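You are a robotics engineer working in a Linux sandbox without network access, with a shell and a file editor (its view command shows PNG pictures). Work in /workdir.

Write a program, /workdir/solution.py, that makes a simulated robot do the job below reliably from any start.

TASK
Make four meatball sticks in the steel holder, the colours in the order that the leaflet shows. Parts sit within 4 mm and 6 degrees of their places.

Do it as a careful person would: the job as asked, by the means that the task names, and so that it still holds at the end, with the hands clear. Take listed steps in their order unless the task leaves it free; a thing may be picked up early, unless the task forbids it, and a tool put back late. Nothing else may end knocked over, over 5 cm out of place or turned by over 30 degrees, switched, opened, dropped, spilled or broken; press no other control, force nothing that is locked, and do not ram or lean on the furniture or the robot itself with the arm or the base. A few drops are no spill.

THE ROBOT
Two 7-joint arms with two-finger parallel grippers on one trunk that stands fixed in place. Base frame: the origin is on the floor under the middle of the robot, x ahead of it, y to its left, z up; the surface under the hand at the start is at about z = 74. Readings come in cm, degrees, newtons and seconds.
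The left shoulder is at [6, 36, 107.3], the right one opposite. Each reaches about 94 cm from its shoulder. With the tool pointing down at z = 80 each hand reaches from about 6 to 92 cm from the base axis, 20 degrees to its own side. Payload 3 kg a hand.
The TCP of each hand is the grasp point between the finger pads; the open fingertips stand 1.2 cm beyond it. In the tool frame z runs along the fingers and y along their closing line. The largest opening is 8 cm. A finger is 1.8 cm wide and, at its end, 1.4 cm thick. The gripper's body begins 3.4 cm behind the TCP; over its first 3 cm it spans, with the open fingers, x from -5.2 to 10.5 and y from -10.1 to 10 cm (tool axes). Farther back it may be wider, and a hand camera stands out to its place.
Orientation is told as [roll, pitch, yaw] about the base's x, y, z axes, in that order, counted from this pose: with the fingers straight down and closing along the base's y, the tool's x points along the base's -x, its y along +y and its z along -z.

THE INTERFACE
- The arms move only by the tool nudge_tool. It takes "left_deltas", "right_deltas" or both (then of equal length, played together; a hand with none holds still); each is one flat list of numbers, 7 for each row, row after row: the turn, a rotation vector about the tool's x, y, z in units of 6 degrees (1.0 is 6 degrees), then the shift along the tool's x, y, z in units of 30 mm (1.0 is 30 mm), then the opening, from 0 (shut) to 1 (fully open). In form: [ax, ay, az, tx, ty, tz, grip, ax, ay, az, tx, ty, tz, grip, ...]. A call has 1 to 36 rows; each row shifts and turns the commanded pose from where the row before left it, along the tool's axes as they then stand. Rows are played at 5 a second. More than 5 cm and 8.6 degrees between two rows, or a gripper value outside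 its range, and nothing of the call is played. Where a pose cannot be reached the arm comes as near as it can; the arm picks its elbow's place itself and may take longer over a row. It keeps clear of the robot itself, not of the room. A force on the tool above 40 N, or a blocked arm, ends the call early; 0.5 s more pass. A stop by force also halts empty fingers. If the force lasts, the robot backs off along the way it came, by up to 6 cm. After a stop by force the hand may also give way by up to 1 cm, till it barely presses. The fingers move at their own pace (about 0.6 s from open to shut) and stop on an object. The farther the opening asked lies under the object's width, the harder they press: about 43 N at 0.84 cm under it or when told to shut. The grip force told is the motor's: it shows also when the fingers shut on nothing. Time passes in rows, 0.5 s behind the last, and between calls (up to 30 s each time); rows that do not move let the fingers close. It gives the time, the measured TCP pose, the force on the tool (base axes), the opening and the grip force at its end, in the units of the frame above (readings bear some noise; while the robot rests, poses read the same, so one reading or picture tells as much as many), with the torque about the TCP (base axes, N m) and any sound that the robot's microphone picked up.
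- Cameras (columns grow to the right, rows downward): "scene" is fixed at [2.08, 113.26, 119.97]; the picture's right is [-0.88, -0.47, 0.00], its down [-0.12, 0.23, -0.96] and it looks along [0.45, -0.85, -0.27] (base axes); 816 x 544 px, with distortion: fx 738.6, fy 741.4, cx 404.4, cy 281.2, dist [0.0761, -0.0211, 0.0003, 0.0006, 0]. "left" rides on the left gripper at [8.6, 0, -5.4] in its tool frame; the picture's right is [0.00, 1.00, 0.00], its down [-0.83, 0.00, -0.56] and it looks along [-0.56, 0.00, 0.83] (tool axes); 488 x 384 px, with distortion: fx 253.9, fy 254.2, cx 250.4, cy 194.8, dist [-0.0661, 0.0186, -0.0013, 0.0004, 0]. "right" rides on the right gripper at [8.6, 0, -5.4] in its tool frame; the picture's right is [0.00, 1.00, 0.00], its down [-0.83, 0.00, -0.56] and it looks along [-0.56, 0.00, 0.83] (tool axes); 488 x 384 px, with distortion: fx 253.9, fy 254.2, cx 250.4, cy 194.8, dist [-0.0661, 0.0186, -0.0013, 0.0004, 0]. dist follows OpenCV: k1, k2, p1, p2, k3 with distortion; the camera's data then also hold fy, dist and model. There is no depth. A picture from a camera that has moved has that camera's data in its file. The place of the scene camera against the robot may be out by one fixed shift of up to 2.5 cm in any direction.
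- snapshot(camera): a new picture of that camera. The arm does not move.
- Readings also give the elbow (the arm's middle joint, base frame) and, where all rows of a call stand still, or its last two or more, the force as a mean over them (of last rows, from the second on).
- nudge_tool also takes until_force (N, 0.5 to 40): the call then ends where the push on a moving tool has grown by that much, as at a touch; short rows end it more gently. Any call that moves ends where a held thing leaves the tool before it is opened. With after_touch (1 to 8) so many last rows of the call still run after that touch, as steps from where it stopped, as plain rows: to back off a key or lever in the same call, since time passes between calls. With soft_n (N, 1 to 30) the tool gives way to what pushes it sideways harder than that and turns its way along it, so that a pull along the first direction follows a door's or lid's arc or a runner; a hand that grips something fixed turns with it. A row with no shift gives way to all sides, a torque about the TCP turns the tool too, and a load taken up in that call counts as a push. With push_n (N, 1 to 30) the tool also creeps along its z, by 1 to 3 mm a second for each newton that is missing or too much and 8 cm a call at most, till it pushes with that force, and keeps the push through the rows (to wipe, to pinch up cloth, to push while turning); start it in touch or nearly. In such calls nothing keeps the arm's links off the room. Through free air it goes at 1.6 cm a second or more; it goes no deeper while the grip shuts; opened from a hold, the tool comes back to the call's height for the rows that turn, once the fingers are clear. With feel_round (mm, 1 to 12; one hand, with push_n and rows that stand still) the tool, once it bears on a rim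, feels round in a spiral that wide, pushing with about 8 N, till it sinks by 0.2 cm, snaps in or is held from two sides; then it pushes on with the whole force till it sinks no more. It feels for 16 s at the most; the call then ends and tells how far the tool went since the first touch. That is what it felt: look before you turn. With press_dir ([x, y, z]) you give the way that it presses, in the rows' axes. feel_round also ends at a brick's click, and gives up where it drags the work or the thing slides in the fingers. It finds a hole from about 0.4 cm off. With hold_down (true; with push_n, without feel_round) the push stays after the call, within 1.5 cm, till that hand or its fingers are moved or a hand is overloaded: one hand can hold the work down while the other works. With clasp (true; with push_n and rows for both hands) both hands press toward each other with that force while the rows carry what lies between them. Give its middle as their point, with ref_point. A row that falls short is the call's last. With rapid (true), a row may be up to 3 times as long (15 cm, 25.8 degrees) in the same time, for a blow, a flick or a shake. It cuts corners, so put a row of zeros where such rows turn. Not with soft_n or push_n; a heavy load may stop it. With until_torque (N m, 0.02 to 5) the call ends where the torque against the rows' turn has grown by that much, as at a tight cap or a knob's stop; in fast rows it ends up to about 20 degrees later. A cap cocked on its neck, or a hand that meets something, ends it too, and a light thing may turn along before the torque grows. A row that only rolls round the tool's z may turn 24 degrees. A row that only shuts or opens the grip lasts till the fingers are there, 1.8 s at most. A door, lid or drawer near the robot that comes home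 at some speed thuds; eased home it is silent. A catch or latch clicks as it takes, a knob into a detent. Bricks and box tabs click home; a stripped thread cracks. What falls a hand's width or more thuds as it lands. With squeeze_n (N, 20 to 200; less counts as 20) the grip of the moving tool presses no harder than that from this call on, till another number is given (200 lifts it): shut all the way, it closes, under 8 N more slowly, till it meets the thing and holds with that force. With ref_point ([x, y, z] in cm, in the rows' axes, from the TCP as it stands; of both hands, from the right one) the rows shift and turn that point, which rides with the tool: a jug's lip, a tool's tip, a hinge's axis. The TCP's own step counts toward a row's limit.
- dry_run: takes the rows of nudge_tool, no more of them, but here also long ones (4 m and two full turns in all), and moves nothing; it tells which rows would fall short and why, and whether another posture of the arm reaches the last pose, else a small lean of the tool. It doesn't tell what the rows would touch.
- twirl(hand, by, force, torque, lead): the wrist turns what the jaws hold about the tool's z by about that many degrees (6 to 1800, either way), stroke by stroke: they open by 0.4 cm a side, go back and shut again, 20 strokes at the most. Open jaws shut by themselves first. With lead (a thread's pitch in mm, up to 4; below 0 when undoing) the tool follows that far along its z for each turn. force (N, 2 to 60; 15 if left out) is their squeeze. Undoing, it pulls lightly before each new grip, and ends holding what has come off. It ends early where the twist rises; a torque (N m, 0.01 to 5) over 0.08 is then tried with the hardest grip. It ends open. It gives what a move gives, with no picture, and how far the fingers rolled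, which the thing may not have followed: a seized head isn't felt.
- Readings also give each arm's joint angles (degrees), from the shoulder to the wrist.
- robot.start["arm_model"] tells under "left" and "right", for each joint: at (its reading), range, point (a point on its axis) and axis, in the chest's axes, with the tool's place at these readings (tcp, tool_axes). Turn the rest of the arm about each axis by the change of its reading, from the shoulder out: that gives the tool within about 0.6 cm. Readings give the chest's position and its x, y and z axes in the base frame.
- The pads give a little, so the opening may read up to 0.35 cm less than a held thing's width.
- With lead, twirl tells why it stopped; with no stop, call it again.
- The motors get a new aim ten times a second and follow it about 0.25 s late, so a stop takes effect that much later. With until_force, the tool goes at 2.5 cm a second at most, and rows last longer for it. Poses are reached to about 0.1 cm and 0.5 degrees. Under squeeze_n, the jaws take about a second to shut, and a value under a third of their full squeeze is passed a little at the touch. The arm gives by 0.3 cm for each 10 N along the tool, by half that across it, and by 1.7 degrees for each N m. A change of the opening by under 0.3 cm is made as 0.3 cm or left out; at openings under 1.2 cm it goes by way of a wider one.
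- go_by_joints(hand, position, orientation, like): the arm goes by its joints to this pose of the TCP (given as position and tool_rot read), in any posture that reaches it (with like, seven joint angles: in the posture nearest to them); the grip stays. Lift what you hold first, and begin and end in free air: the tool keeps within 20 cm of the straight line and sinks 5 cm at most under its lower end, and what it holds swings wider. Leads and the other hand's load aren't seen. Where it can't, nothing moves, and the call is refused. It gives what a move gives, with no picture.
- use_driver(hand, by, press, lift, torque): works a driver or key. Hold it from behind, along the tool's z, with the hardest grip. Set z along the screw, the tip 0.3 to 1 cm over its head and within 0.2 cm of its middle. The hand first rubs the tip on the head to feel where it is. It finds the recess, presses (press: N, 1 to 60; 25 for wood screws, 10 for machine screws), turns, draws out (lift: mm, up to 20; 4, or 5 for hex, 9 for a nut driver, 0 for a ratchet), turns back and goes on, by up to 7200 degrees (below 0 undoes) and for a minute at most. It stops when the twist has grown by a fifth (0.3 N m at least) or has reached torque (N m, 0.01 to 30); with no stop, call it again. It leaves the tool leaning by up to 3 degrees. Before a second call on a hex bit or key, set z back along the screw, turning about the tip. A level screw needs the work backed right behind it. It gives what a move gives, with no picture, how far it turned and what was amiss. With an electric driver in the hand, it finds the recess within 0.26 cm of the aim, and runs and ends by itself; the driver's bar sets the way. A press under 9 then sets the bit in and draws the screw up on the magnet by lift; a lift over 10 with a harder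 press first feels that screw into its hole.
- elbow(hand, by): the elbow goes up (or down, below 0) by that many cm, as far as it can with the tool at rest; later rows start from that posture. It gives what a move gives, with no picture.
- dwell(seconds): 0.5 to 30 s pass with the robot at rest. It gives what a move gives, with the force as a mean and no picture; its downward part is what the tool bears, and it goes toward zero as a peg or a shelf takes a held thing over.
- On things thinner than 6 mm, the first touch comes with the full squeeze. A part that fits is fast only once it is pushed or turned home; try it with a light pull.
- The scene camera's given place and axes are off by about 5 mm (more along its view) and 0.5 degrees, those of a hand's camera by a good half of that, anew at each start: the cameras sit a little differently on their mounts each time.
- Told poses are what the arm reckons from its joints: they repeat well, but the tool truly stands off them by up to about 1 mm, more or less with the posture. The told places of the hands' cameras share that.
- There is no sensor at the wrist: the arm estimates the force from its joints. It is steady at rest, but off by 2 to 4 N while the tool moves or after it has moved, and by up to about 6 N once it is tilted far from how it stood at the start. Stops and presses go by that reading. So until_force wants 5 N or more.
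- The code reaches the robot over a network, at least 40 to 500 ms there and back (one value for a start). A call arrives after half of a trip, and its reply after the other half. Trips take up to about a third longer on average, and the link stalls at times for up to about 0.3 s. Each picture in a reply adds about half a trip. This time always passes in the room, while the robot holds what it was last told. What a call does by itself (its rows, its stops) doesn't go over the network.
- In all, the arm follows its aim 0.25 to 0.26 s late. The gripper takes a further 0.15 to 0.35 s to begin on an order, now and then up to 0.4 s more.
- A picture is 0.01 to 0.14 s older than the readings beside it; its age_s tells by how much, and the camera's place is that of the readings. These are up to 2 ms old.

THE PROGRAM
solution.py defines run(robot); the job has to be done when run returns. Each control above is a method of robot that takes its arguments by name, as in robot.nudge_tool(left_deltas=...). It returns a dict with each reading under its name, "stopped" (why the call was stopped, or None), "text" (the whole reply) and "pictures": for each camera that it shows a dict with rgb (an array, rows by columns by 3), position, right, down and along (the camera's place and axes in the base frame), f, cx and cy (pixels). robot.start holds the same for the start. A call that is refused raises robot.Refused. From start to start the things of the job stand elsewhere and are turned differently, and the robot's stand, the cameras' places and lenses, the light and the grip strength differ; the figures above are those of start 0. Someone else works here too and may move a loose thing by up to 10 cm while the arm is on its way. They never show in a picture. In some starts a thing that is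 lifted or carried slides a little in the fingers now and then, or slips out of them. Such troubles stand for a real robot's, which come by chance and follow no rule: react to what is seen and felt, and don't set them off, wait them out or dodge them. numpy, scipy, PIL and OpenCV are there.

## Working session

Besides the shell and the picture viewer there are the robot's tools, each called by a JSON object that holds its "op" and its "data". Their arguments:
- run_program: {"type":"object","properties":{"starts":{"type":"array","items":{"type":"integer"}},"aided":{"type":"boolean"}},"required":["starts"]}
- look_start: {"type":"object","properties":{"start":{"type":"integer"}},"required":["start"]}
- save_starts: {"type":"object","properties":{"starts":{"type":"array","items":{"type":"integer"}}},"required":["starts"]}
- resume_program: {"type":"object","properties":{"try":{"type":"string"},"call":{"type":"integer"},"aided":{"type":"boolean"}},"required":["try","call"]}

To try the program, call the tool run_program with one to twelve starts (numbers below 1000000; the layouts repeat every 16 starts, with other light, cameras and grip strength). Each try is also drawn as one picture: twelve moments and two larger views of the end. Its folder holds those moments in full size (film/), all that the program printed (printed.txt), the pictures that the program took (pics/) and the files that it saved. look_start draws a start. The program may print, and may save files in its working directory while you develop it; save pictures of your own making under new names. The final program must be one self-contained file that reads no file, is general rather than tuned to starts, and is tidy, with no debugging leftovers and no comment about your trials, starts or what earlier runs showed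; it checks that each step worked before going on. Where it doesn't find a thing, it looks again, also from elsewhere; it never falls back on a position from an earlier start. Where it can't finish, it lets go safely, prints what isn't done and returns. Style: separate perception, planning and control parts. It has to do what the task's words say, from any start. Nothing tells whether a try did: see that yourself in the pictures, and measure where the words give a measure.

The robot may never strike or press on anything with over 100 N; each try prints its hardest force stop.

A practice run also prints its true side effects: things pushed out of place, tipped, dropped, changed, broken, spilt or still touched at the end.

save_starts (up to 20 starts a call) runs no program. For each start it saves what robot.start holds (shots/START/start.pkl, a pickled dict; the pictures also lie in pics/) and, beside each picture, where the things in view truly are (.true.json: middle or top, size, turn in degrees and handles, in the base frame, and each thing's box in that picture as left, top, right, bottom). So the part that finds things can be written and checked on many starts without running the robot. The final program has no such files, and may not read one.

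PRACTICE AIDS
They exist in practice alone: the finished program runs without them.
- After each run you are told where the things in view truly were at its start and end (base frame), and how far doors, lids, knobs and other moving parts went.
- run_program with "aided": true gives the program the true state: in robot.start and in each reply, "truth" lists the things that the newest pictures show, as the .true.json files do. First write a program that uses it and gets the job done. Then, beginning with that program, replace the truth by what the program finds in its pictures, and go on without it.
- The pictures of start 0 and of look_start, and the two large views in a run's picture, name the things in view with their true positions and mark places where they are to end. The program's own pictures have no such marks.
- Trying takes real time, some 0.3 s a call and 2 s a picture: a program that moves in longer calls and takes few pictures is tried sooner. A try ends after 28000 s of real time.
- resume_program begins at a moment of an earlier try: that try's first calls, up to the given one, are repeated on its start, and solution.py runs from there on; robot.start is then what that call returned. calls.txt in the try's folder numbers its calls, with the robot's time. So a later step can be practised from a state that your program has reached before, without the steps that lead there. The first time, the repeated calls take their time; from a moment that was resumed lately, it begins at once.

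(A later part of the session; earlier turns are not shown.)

```bash
cd /workdir && sed -n 1455,1850p solution.py
```

```text
# ======================================================================================
# Control
# ======================================================================================

class Setback(Exception):
    """A step did not work out; it can be tried anew."""


class Arm:
    """One arm with its gripper and its camera."""

    def __init__(self, robot, side):
        self.robot, self.side = robot, side
        self.mount_error = np.zeros(6)
        self.order = MAX_OPENING    # the opening asked
        self.held = None            # the ball or stick in the fingers, in the tool's frame
        self.first_posture = list(robot.start[f"{side}_joint angles"])
        self._read(robot.start)

    def _read(self, reply):
        self.pose = np.r_[reply[f"{self.side}_position"], reply[f"{self.side}_tool_rot"]].astype(float)
        middle = bearing(self.pose[:3] - SHOULDER[self.side]) + np.mean(YAW_RANGE[self.side])
        self.pose[5] = middle + (self.pose[5] - middle + 180) % 360 - 180
        self.width = reply[f"{self.side}_width"]
        if self.held and (self.width < 0.15 or "left the tool" in (reply["stopped"] or "")):
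            self.open(max(self.width + 1, STICK_OPENING))
            raise Setback(f"a part slipped out of the {self.side} hand")

    def to_tool(self, point):
        return (point - self.pose[:3]) @ axes_of(self.pose)

    def from_tool(self, point):
        return self.pose[:3] + axes_of(self.pose) @ point

    def _rows(self, way, step, turn):
        poses = [self.pose]
        for pose in way:
            poses += list(between(poses[-1], pose, step, turn))
        return [[*Rotation.from_matrix(axes_of(a).T @ axes_of(b)).as_rotvec(degrees=True) / 6,
                 *(b[:3] - a[:3]) @ axes_of(a) / 3, self.order / MAX_OPENING] for a, b in zip(poses, poses[1:])]

    def _play(self, rows, **options):
        """Play rows of nudge_tool; gives whether they ran to their end."""
        for first in range(0, len(rows), 36):
            deltas = {f"{self.side}_deltas": np.ravel(rows[first:first + 36]).tolist()}
            reply = self.robot.nudge_tool(**deltas, **options)
            self._read(reply)
            if reply["stopped"]:
                return False
        return True

    def can_go(self, way):
        rows = self._rows(way, 12, 30)[:36]
        reply = self.robot.dry_run(**{f"{self.side}_deltas": np.ravel(rows).tolist()})
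        return "fall short" not in reply["text"]

    def move(self, *way, opening=None):
        """Go through free air along these poses."""
        self.order = self.order if opening is None else opening
        done = self._play(self._rows(way, 3.0, 8.0))
        if not done or np.linalg.norm(self.pose[:3] - way[-1][:3]) > 1.5:
            raise Setback(f"the {self.side} hand did not get through")

    def unwind(self, *way):
        """Follow a way into the open as well as the joints allow, then park in the arm's first posture."""
        if not self._play(self._rows(way, 3.0, 8.0)):
            raise Setback(f"the {self.side} hand did not get through")
        place, turn = PARK[self.side].reshape(2, 3).tolist()
        try:
            self._read(self.robot.go_by_joints(hand=self.side, position=place, orientation=turn,
                                               like=self.first_posture))
        except self.robot.Refused:
            print(f"the {self.side} arm keeps its posture")

    def settle(self, pose, opening=None):
        """Go to a pose and take out what is left of the error."""
        for _ in range(3):
            self.move(pose, opening=opening)
            if np.linalg.norm(self.pose[:3] - pose[:3]) < 0.13 and np.abs(self.pose[3:] - pose[3:]).max() < 0.7:
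                break

    def feel_way(self, *way, force=7.0, step=0.45):
        """Go slowly along these poses, up to a touch; gives whether they were gone to their end."""
        return self._play(self._rows(way, step, 3.0), until_force=force)

    def shut(self):
        self.order = 0.0
        self._play([[0.0] * 7], squeeze_n=SQUEEZE)

    def open(self, opening):
        self.order, self.held = opening, None
        self._play([[0.0] * 6 + [opening / MAX_OPENING]] * 2)

    def look(self):
        picture = self.robot.snapshot(camera=self.side)["pictures"][self.side]
        return View(picture, self.width, self.mount_error)


# ======================================================================================
# The job
# ======================================================================================

OTHER_PLACES = np.array([[0, 0, 0], [-4, 5, 1], [-2, -5, 3], [-7, 0, -1], [1, 9, 0]], float)
MIDDLE_OF_REACH = (65.0, 0.0)
SIGN = {"left": 1, "right": -1}
ROUNDS, TRIES = 3, 8
MOST_LEAN = 0.33    # of a finished stick, at its tip


class Unfinished(Exception):
    """The job cannot be taken further."""


class Job:
    def __init__(self, robot):
        self.robot = robot
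        self.arms = {side: Arm(robot, side) for side in SHOULDER}
        self.arm = None             # the one at work; the other is parked
        self.scene = self.order = None
        self.holders = {}           # the holder as each hand's camera places it
        self.searches = 0
        self.given_up = {}          # for each kind of part, how many the last search did not find

    # ---- getting about ---------------------------------------------------------------

    def use(self, side):
        if self.arm is not self.arms[side]:
            self.park()
            self.arm = self.arms[side]
        return self.arm

    def park(self):
        if self.arm is not None:
            self.travel(PARK[self.arm.side])
            self.arm = None

    def ways_to(self, goal, opening=None, **options):
        """The few best ways for the working hand to a pose."""
        arm = self.arm
        if self.scene is None:
            return iter([[goal]])
        opening = max(arm.width, opening or 0)
        return itertools.islice(routes(self.scene, arm.side, arm.pose, goal, opening, arm.held, **options), 4)

    def travel(self, goal, opening=None):
        """Take the working hand to a pose by a way that is clear and in reach; if need be, in a new posture."""
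        arm = self.arm
        way = next(filter(arm.can_go, self.ways_to(goal, opening)), None)
        if way is None:
            for way_out in self.ways_to(np.r_[PARK[arm.side][:3] + 6 * UP, arm.pose[3:]], slack=0.7):
                arm.unwind(*way_out)
                way = next(filter(arm.can_go, self.ways_to(goal, opening)), None)
                break
        if way is None:
            if self.scene:
                self.scene.mishaps.append(goal)
            raise Setback(f"the {arm.side} hand has no way to {goal[:3].round()}")
        arm.move(*way, opening=opening)

    def look_from(self, side, origin, offset, pitch, shift):
        """A picture from a place given for the left hand, or from its mirror image for the right."""
        self.use(side)
        pose = make_pose(origin + (offset + shift) * [1, SIGN[side], 1], 0, pitch)
        self.travel(within_reach(side, pose), MAX_OPENING)
        return self.arm.look()

    def sides(self):
        return sorted(self.arms, key=lambda side: self.arms[side] is not self.arm)

    # ---- finding things --------------------------------------------------------------

    def seek(self, what, find):
        """Look for something, from another place each time, until it is found."""
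        for shift in OTHER_PLACES:
            try:
                found = find(shift)
            except Setback as setback:
                print(setback)
                continue
            if found is not None:
                return found
        raise Unfinished(f"{what} was not found")

    def overview(self, side, middle, shift):
        spots = [([-15.5, 24, 30], 25), ([1.5, 27, 26], 10), ([5, 34, 22], -10), ([-11.5, 4, 28], 20)]
        return [self.look_from(side, middle, np.array(offset), pitch, shift) for offset, pitch in spots]

    def holder_views(self, side, holder, shift):
        return [self.look_from(side, holder.origin, np.array([3, y, 22]), 5, shift) for y in (7, -2)]

    def get_bearings(self):
        """Calibrate the cameras, find the tray, the holder and the parts, and read the leaflet."""
        pictures = self.robot.start["pictures"]
        rough = find_tray([View(pictures["scene"])] + [View(pictures[side], arm.width)
                                                       for side, arm in self.arms.items()], TABLE_Z)
        middle = np.r_[rough.origin[:2] if rough else MIDDLE_OF_REACH, TABLE_Z]
        for arm in self.arms.values():
            arm.move(PARK[arm.side])
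        views, close_views = [], []

        def tray_and_holder(shift):
            for side in self.sides():
                fresh = self.overview(side, middle, shift)
                error, miss = calibrate_mount(fresh)
                if miss > 0.04:
                    return None
                self.arm.mount_error = error
                for view in fresh:
                    view.remount(error)
                views.extend(fresh)
            tray = find_tray(views, TABLE_Z)
            holder = tray and find_holder(views, tray, TABLE_Z)
            return holder and (tray, holder)

        def sockets(side, shift):
            close_views.extend(self.holder_views(side, holder, shift))
            return fit_holder(close_views[-2:], holder)

        tray, holder = self.seek("the holder", tray_and_holder)
        self.holders = {side: self.seek("the sockets", partial(sockets, side)) for side in self.sides()}
        holder = Frame(np.mean([h.origin for h in self.holders.values()], axis=0),
                       np.mean([h.yaw for h in self.holders.values()]), PLATE_HALF)
        self.order, leaflet = self.seek("the leaflet's drawing", partial(self.read, tray, holder, []))
        self.scene = Scene(tray, holder, leaflet)
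        self.scene.note_sticks(standing_sticks(close_views, tray, self.scene.table_z))
        self.scene.stands = [stick.foot for stick in self.scene.sticks]
        for view in views + close_views:
            self.scene.note_balls(view)

    def read(self, tray, holder, readings, shift):
        """The order of colours and the leaflet's place, once two readings agree; else None."""
        foot = np.array([tray.origin[0] + tray.half[1] + 4.5, holder.origin[1], holder.origin[2]])
        for side in self.sides():
            view = self.look_from(side, foot, np.array([-8.5, 7, 24]), -25, shift * [1, 0.7, 1])
            if reading := read_leaflet(view, foot):
                order, sighting = reading[0], (view.origin, reading[1])
                for earlier_order, earlier_sighting in readings:
                    if earlier_order == order:
                        return order, locate_leaflet([earlier_sighting, sighting], holder.origin[2])
                readings.append((order, sighting))
        return None

    def search(self, enough=lambda: True):
        """Look the table over anew, from other places than last time, until enough is known."""
        scene, views = self.scene, []
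        self.searches += 1
        shift = OTHER_PLACES[self.searches % len(OTHER_PLACES)]
        for side in self.sides():
            wide = self.overview(side, np.r_[scene.tray.origin[:2], scene.table_z], shift)
            rough = find_holder(wide, scene.tray, scene.table_z) or scene.holder
            close = self.holder_views(side, rough, shift)
            holder = fit_plate(close, rough)
            if holder and np.abs(holder.corners - self.holders[side].corners).max() > 0.4:
                print("the holder has been moved")
                self.holders = dict.fromkeys(self.holders, holder)
                scene.move_holder(holder)
            views += wide + close
            for view in wide + close:
                scene.note_balls(view)
            if scene.sticks_missing:
                scene.note_sticks(standing_sticks(close, scene.tray, scene.table_z))
                scene.note_sticks(fallen_sticks(views, scene.known_sticks, scene.table_z))
            if holder and enough():
                return

    # ---- sticks ----------------------------------------------------------------------

    def measure_stick(self, stick, point, pose, **options):
        """A standing stick, fitted to two pictures taken beside a point of it; None if it isn't there."""
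        views = []
        for look in sorted(stereo_poses(point, pose), key=lambda p: np.linalg.norm(p[:3] - self.arm.pose[:3])):
            if views:
                self.arm.move(look)
            else:
                self.travel(look, None if self.arm.held else STICK_OPENING)
            views.append(self.arm.look())
        fitted, shown = fit_stick(views, stick, **options)
        there = shown.min() > 0.4 and np.linalg.norm([fitted.foot - stick.foot, fitted.tip - stick.tip]) < 2.2
        return (fitted if there else None), views[-1]

    def measure_seated(self, index, pose):
        """The same for the stick in a socket, by its bare part."""
        upright = stick_in_socket(self.holders[self.arm.side], index)
        bare = layer_height(len(self.scene.stacks[index])) - BALL_HALF - BORE_BOTTOM + 0.8
        return self.measure_stick(upright, upright.tip, pose, span=(bare, 13.2), foot_doubt=0.15)

    def seat_stick(self, index):
        """Put a stick into a socket, or else do what has to come first: find one, or lay one ready."""
        scene = self.scene
        if scene.sticks_missing > self.given_up[STICK] or not scene.sticks:
            self.search(lambda: not scene.sticks_missing)
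            self.given_up[STICK] = scene.sticks_missing
        plans = [self.examine_fallen(stick, index) for stick in list(scene.sticks) if stick.fallen]
        plan = cheapest([*plans, plan_standing_stick(scene, index, self.arm and self.arm.side)])
        if plan is None:
            raise Setback("no stick is known that a hand can take")
        if plan.part.fallen:
            self.take_fallen(plan)
        else:
            self.take_standing(plan)
        if plan.place is None:
            self.lay_stick_down()
            return
        try:
            self.insert_stick(index, plan.place[5])
        except Setback as setback:
            print(setback)
            self.let_go()
        if not self.check_seat(index):
            self.review(index)

    def take_standing(self, plan):
        arm = self.use(plan.side)
        stick, _ = self.measure_stick(plan.part, plan.part.at(STICK_GRIP), plan.pick)
        if stick is None:
            self.scene.sticks.remove(plan.part)
            raise Setback("a stick is not where it was")
        pick = pose_holding(stick.at(STICK_GRIP), np.zeros(3), plan.pick[5], plan.pick[4])
        arm.settle(raised(pick, 3.2))
        self.grasp(pick, 2 * STICK_RADIUS)
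        arm.held = in_hand(arm.pose, stick)
        arm.move(shifted(arm.pose, 3.5 * stick.axis))
        self.scene.sticks.remove(plan.part)

    def examine_fallen(self, stick, index):
        """Look closely at a fallen stick; gives the plan for taking it, if there is one."""
        scene, views = self.scene, []
        looks = plan_fallen_looks(scene, stick)
        if looks is None:
            return plan_fallen_stick(scene, stick, None)
        for pose in looks[1]:
            self.use(looks[0])
            self.travel(pose, MAX_OPENING)
            views.append(self.arm.look())
            scene.note_balls(views[-1])
        measured, point_known = measure_fallen(views, stick)
        if measured is None:
            scene.sticks.remove(stick)
            scene.mishaps += looks[1]
            raise Setback("a fallen stick is not where it was")
        stick.foot, stick.tip = measured.foot, measured.tip
        return plan_fallen_stick(scene, stick, index if point_known else None)

    def take_fallen(self, plan):
        arm = self.use(plan.side)
        self.travel(raised(plan.pick, HOVER), pinch_opening(plan.part, plan.pick[5]))
        arm.settle(raised(plan.pick, 1.5))
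        self.grasp(raised(plan.pick, -1.0), 2 * STICK_RADIUS, ground=1.0)
        self.scene.sticks.remove(plan.part)
        arm.held = in_hand(arm.pose, plan.part)
        arm.move(raised(arm.pose, HOVER))

    def grasp(self, pick, width, ground=0.0):
        """Come down to a pose, or to a touch within so much of it, and shut the fingers on a part of this width."""
        arm, above, opening = self.arm, self.arm.pose, self.arm.order
        if arm.feel_way(pick, force=7.0, step=0.3 if ground else 0.45) or arm.pose[2] < pick[2] + ground:
            arm.shut()
            if max(width - 0.65, 0.15) < arm.width < width + 0.15:
                return
            arm.open(opening)
        self.scene.mishaps.append(pick)
        arm.move(raised(above, 2))
        raise Setback("the fingers did not get hold of a part")

    def lay_stick_down(self):
        arm, held = self.arm, self.arm.held
        pose = plan_lay_down(self.scene, arm.side, held)
        if pose is None:
            raise Setback("there is no free place for a stick")
        self.travel(raised(pose, HOVER))
        arm.move(raised(pose, 1.0))
        if not arm.feel_way(pose, force=5.0, step=0.3):
            arm.move(raised(arm.pose, 0.25))
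        ends = [np.r_[arm.from_tool(end)[:2], self.scene.table_z + STICK_RADIUS] for end in (held.foot, held.tip)]
        if abs(axes_of(arm.pose)[2] @ held.axis) < 0.3:
            self.scene.sticks.append(Stick(*ends))
        arm.open(STICK_OPENING)
        arm.move(raised(arm.pose, HOVER))

    def insert_stick(self, index, yaw):
        """Put the held stick into a socket, down to the bottom, and let go of it."""
        arm = self.arm
        mouth = socket_place(self.holders[arm.side], index, SOCKET_TOP)

        def with_foot_at(point):
            return pose_holding(point, arm.held.foot, yaw, upright_pitch(arm.held))

        self.travel(with_foot_at(mouth + 1.5 * UP))
        for aside in (0, 0, 0.35, -0.35, 0.7, -0.7):
            for _ in range(3):
                before, arm.held = arm.held, held_stick(arm.look(), arm.held)
                arm.settle(with_foot_at(mouth + 0.8 * UP + aside * heading(yaw)))
                if np.linalg.norm(arm.held.foot - before.foot) < 0.25:
                    break
```

```bash
cd /workdir && sed -n 1850,2150p solution.py
```

```text
                    break
            arm.feel_way(raised(arm.pose, -4.6), force=6.0, step=0.3)
            height = arm.from_tool(arm.held.foot)[2] - mouth[2]
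            if height < -2.0:
                arm.open(STICK_OPENING)
                arm.move(shifted(arm.pose, -5 * axes_of(arm.pose)[:, 2]))
                return
            if height > -0.1:
                arm.held = Stick(arm.held.at(-height), arm.held.at(STICK_LENGTH - height))
            arm.move(with_foot_at(mouth + 1.0 * UP))
        raise Setback("a stick did not go into its socket")

    def check_seat(self, index):
        """Whether a stick stands in a socket. One that stands too high counts as a loose one."""
        scene, side = self.scene, self.arm.side
        scene.seated[index] = stick_in_socket(self.holders[side], index)
        for _, pose in socket_poses(scene, side, index, (0, -10, -20))[:5:4]:
            stick, view = self.measure_seated(index, pose)
            if stick is not None:
                break
        else:
            del scene.seated[index]
            return False
        rise = rise_of(view, stick)
        if rise > 0.6:
            del scene.seated[index]
            scene.sticks.append(Stick(stick.at(rise), stick.at(rise + STICK_LENGTH)))
            raise Setback("a stick is not home in its socket")
        scene.seated[index] = stick
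        return True

    # ---- balls -----------------------------------------------------------------------

    def missing(self, colour):
        """How many more balls of a colour are needed than are known."""
        needed = sum(wanted[len(stack):].count(colour) for wanted, stack in zip(self.order, self.scene.stacks))
        return needed - sum(ball.colour == colour and ball.trust > 1.2 for ball in self.scene.balls)

    def add_ball(self, index):
        """Thread the next ball on a stick, or else do what has to come first: find, turn or pass one."""
        scene = self.scene
        layer = len(scene.stacks[index])
        colour = self.order[index][layer]
        plan = plan_ball(scene, self.order, index, self.arm and self.arm.side)
        if plan is None or self.missing(colour) > self.given_up[colour]:
            self.search(lambda: self.missing(colour) <= 0)
            self.given_up[colour] = max(self.missing(colour), 0)
            return
        self.examine(plan)
        if plan.part.colour != colour:
            return
        if isinstance(plan, Push):
            self.push_free(plan.part)
            return
        if plan.part.axis is None or tilt_of(plan.part.axis) > UPRIGHT:
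            self.stand_up(plan)
            return
        self.take_ball(plan, UP)
        if plan.place is None:
            self.set_ball_down()
            return
        try:
            self.thread_ball(index, plan.place)
        except Setback as setback:
            print(setback)
            self.let_go()
        if self.stack_reaches(index, layer):
            scene.stacks[index].append(colour)
        else:
            self.review(index)

    def examine(self, plan):
        """Look at a ball from over its planned grip, for its place, its colour and its hole."""
        arm, ball = self.use(plan.side), plan.part
        self.travel(backed_off(plan.pick), BALL_OPENING)
        view = arm.look()
        if ball not in self.scene.note_balls(view):
            self.scene.mishaps.append(plan.pick)
            raise Setback(f"a {ball.colour} is not where it was")
        axis = hole_axis(view, ball.centre)
        ball.axis = ball.axis if axis is None else axis

    def push_free(self, ball):
        """Push the ball just examined out of a place where the fingers cannot take it."""
        push = plan_push(self.scene, ball)
        if push is None:
            return
        arm, above = self.use(push.side), backed_off(push.pick)
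        self.travel(above, 0.0)
        arm.settle(above)
        if arm.feel_way(push.pick):
            arm.feel_way(push.place, step=0.3)
            ball.centre, ball.axis, ball.distance = push.goal, None, np.inf
            arm.move(push.pick)
        self.scene.mishaps.append(push.pick)
        arm.move(above)

    def take_ball(self, plan, axis):
        """Lift the ball just examined, whose hole is taken to run along this axis."""
        arm, scene, ball = self.arm, self.scene, plan.part
        pitch, yaw = plan.pick[4:]
        picks = ball_picks(scene, arm.side, ball, yaws=[yaw], pitches=[pitch])
        if not picks:
            raise Setback(f"there is no room to take a {ball.colour} as planned")
        _, pick = picks[0]
        arm.settle(backed_off(pick))
        ball.axis = None
        self.grasp(pick, 2 * BALL_RADIUS)
        scene.balls.remove(ball)
        arm.held = Ball(arm.to_tool(ball.centre) * [1, 0, 1], ball.colour, axis=axis @ axes_of(arm.pose))
        arm.move(backed_off(arm.pose))

    def stand_up(self, plan):
        """Find a ball's hole by looking round it; if the ball lies, turn it and set it down."""
        scene, ball, eyes = self.scene, plan.part, [eye_of(self.arm.pose)]
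        while ball.axis is None and len(eyes) < 5 and (look := plan_hole_look(scene, ball, eyes)):
            self.examine(look)
            eyes.append(eye_of(self.arm.pose))
        if ball.axis is not None:
            if tilt_of(ball.axis) < UPRIGHT:
                return
            plan = plan_turn(scene, ball) or plan
        self.examine(plan)
        self.take_ball(plan, UP if ball.axis is None else ball.axis)
        self.set_ball_down()

    def set_ball_down(self):
        arm, ball = self.arm, self.arm.held
        pose = plan_set_down(self.scene, arm.side, ball)
        if pose is None:
            raise Setback("there is no free place for a ball")
        self.travel(raised(pose, HOVER))
        arm.settle(raised(pose, 1.5))
        arm.feel_way(raised(pose, -0.05), force=5.0, step=0.3)
        place = np.r_[arm.from_tool(ball.centre)[:2], self.scene.table_z + BALL_HALF]
        self.scene.balls.append(Ball(place, ball.colour))
        arm.open(BALL_OPENING)
        arm.move(raised(arm.pose, HOVER))

    def thread_ball(self, index, place):
        """Pass the held ball over a stick's tip and let it slide down.

        Once the tip is inside, the ball is let go even if it binds: lifting it would draw the stick.
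        """
        arm, scene = self.arm, self.scene
        middle = socket_place(self.holders[arm.side], index, 0)[:2]
        for turn in (0, 0, 15, -15):
            pitch, yaw = place[4], place[5] + turn
            stick, view = self.measure_seated(index, make_pose(place[:3], yaw, pitch))
            if stick is None:
                continue
            scene.seated[index] = stick
            ball = arm.held = held_ball(view, arm.held)
            if tilt_left(ball.axis, pitch) > UPRIGHT:
                raise Setback(f"a {ball.colour} has turned in the fingers")
            mouth = ball.centre + BALL_HALF * ball.axis * np.sign(ball.axis[2])
            over = pose_holding(stick.tip + 0.6 * UP, mouth, yaw, pitch)
            entered = pose_holding(stick.tip - 0.1 * UP, ball.centre, yaw, pitch)
            centred = pose_holding(np.r_[middle, stick.tip[2] - 0.6], ball.centre, yaw, pitch)
            arm.settle(raised(over, 0.8))
            arm.feel_way(raised(over, -1.2), entered, centred, lowest_pose(scene, centred))
            if arm.pose[2] < entered[2] + 0.2:
                arm.open(4.0)
                arm.move(raised(arm.pose, 6.5))
                return
            arm.move(raised(arm.pose, over[2] + 1.0 - arm.pose[2]))
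        raise Setback(f"a {arm.held.colour} did not go onto its stick")

    def stack_reaches(self, index, layer):
        """Whether a stick bears a ball in this layer, as seen from one place or another."""
        place = socket_place(self.holders[self.arm.side], index, layer_height(layer))
        for shift in OTHER_PLACES[:3]:
            self.travel(make_pose(np.r_[place[:2] + [-7, 0], self.scene.table_z + 20] + shift, 0, -10))
            if ball_shown_at(self.arm.look(), place):
                return True
        return False

    # ---- the whole -------------------------------------------------------------------

    def attempt(self, step, index):
        try:
            step(index)
        except Setback as setback:
            print(setback)
            self.let_go()

    def persist(self, step, index, wanted):
        """Repeat a step as long as it is wanted, within reason."""
        for _ in range(TRIES):
            if wanted():
                self.attempt(step, index)

    def let_go(self):
        """Put down whatever the working hand holds: on a free place, or else right where it is."""
        arm = self.arm
        for last_try in (False, False, False, True):
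            try:
                if arm is None or not arm.held:
                    return
                if last_try:
                    above = arm.pose
                    arm.feel_way(np.r_[above[:2], self.scene.table_z + 2.0, above[3:]], force=5.0)
                    arm.move(raised(arm.pose, 0.25))
                    arm.open(BALL_OPENING)
                    arm.move(above)
                elif isinstance(arm.held, Ball):
                    self.set_ball_down()
                else:
                    self.lay_stick_down()
            except Setback as setback:
                print(setback)

    def build(self):
        """Seat the sticks, then fill them layer by layer; what is lacking at the end is tried anew."""
        scene = self.scene
        for _ in range(ROUNDS):
            self.given_up = dict.fromkeys((PRAWN, FISH, BLACK, STICK), 0)
            for index in range(STICKS):
                self.persist(self.seat_stick, index, lambda: index not in scene.seated)
            for layer in range(LAYERS):
                for index in self.sweep():
                    self.persist(self.add_ball, index,
                                 lambda: index in scene.seated and len(scene.stacks[index]) == layer)
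            for index in self.sweep():
                self.attempt(self.inspect, index)
            if not self.shortfalls():
                return

    def sweep(self):
        """The sockets, from the side of the working hand to the other."""
        sign = SIGN[self.sides()[0]]
        return sorted(range(STICKS), key=lambda index: -sign * socket_place(self.scene.holder, index, 0)[1])

    def inspect(self, index):
        """Look once more whether a socket's stick is full and stands straight."""
        stack = self.scene.stacks[index]
        self.use(self.nearer_side(index))
        if len(stack) < LAYERS or not self.stack_reaches(index, LAYERS - 1):
            self.review(index)
        if len(stack) == LAYERS:
            self.straighten(index)

    def straighten(self, index):
        """Bring a stick upright if it leans in its socket so far that its top ball may be off its place."""
        arm, scene = self.arm, self.scene
        upright = stick_in_socket(self.holders[arm.side], index)
        for _, pose in socket_poses(scene, arm.side, index, (0, -10, -20))[:3]:
            stick, _ = self.measure_seated(index, pose)
            if stick is None:
                continue
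            scene.seated[index] = stick
            if np.linalg.norm(stick.tip - upright.tip) < MOST_LEAN:
                return
            pick, goal = (pose_holding(s.at(STICK_GRIP), np.zeros(3), pose[5], pose[4]) for s in (stick, upright))
            arm.settle(raised(pick, 3.2))
            self.grasp(pick, 2 * STICK_RADIUS)
            arm.feel_way(shifted(arm.pose, (goal - pick)[:3] * [1, 1, 0]), step=0.2)
            arm.open(STICK_OPENING)
            arm.move(raised(arm.pose, 5.0))
        raise Setback(f"the stick in socket {index + 1} was not seen to stand straight")

    def review(self, index):
        """Something is amiss at a socket: see where the holder stands and what the socket really holds."""
        stack = self.scene.stacks[index]
        self.search()
        self.use(self.nearer_side(index))
        while len(stack) < LAYERS and self.stack_reaches(index, len(stack)):
            stack.append(self.order[index][len(stack)])
        while stack and not self.stack_reaches(index, len(stack) - 1):
            stack.pop()
        if len(stack) < LAYERS and not self.check_seat(index):
            raise Setback(f"no stick stands in socket {index + 1}")

    def nearer_side(self, index):
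        return "left" if socket_place(self.scene.holder, index, 0)[1] > 0 else "right"

    def shortfalls(self):
        """What is not done, in words; sockets count from the red end."""
        if self.scene is None:
            return ["no stick is made"]
        lacking = [[STICK] * (index not in self.scene.seated) + wanted[len(self.scene.stacks[index]):]
                   for index, wanted in enumerate(self.order)]
        return [f"socket {index + 1} lacks: {', '.join(parts)}" for index, parts in enumerate(lacking) if parts]


def run(robot):
    job = Job(robot)
    for steps in ([job.get_bearings, job.build], [job.let_go, job.park]):
        try:
            for step in steps:
                step()
        except (Unfinished, Setback, robot.Refused) as reason:
            print(reason)
    shortfalls = job.shortfalls()
    print("Not done: " + "; ".join(shortfalls) if shortfalls else "Done: four meatball sticks stand in the holder.")
```

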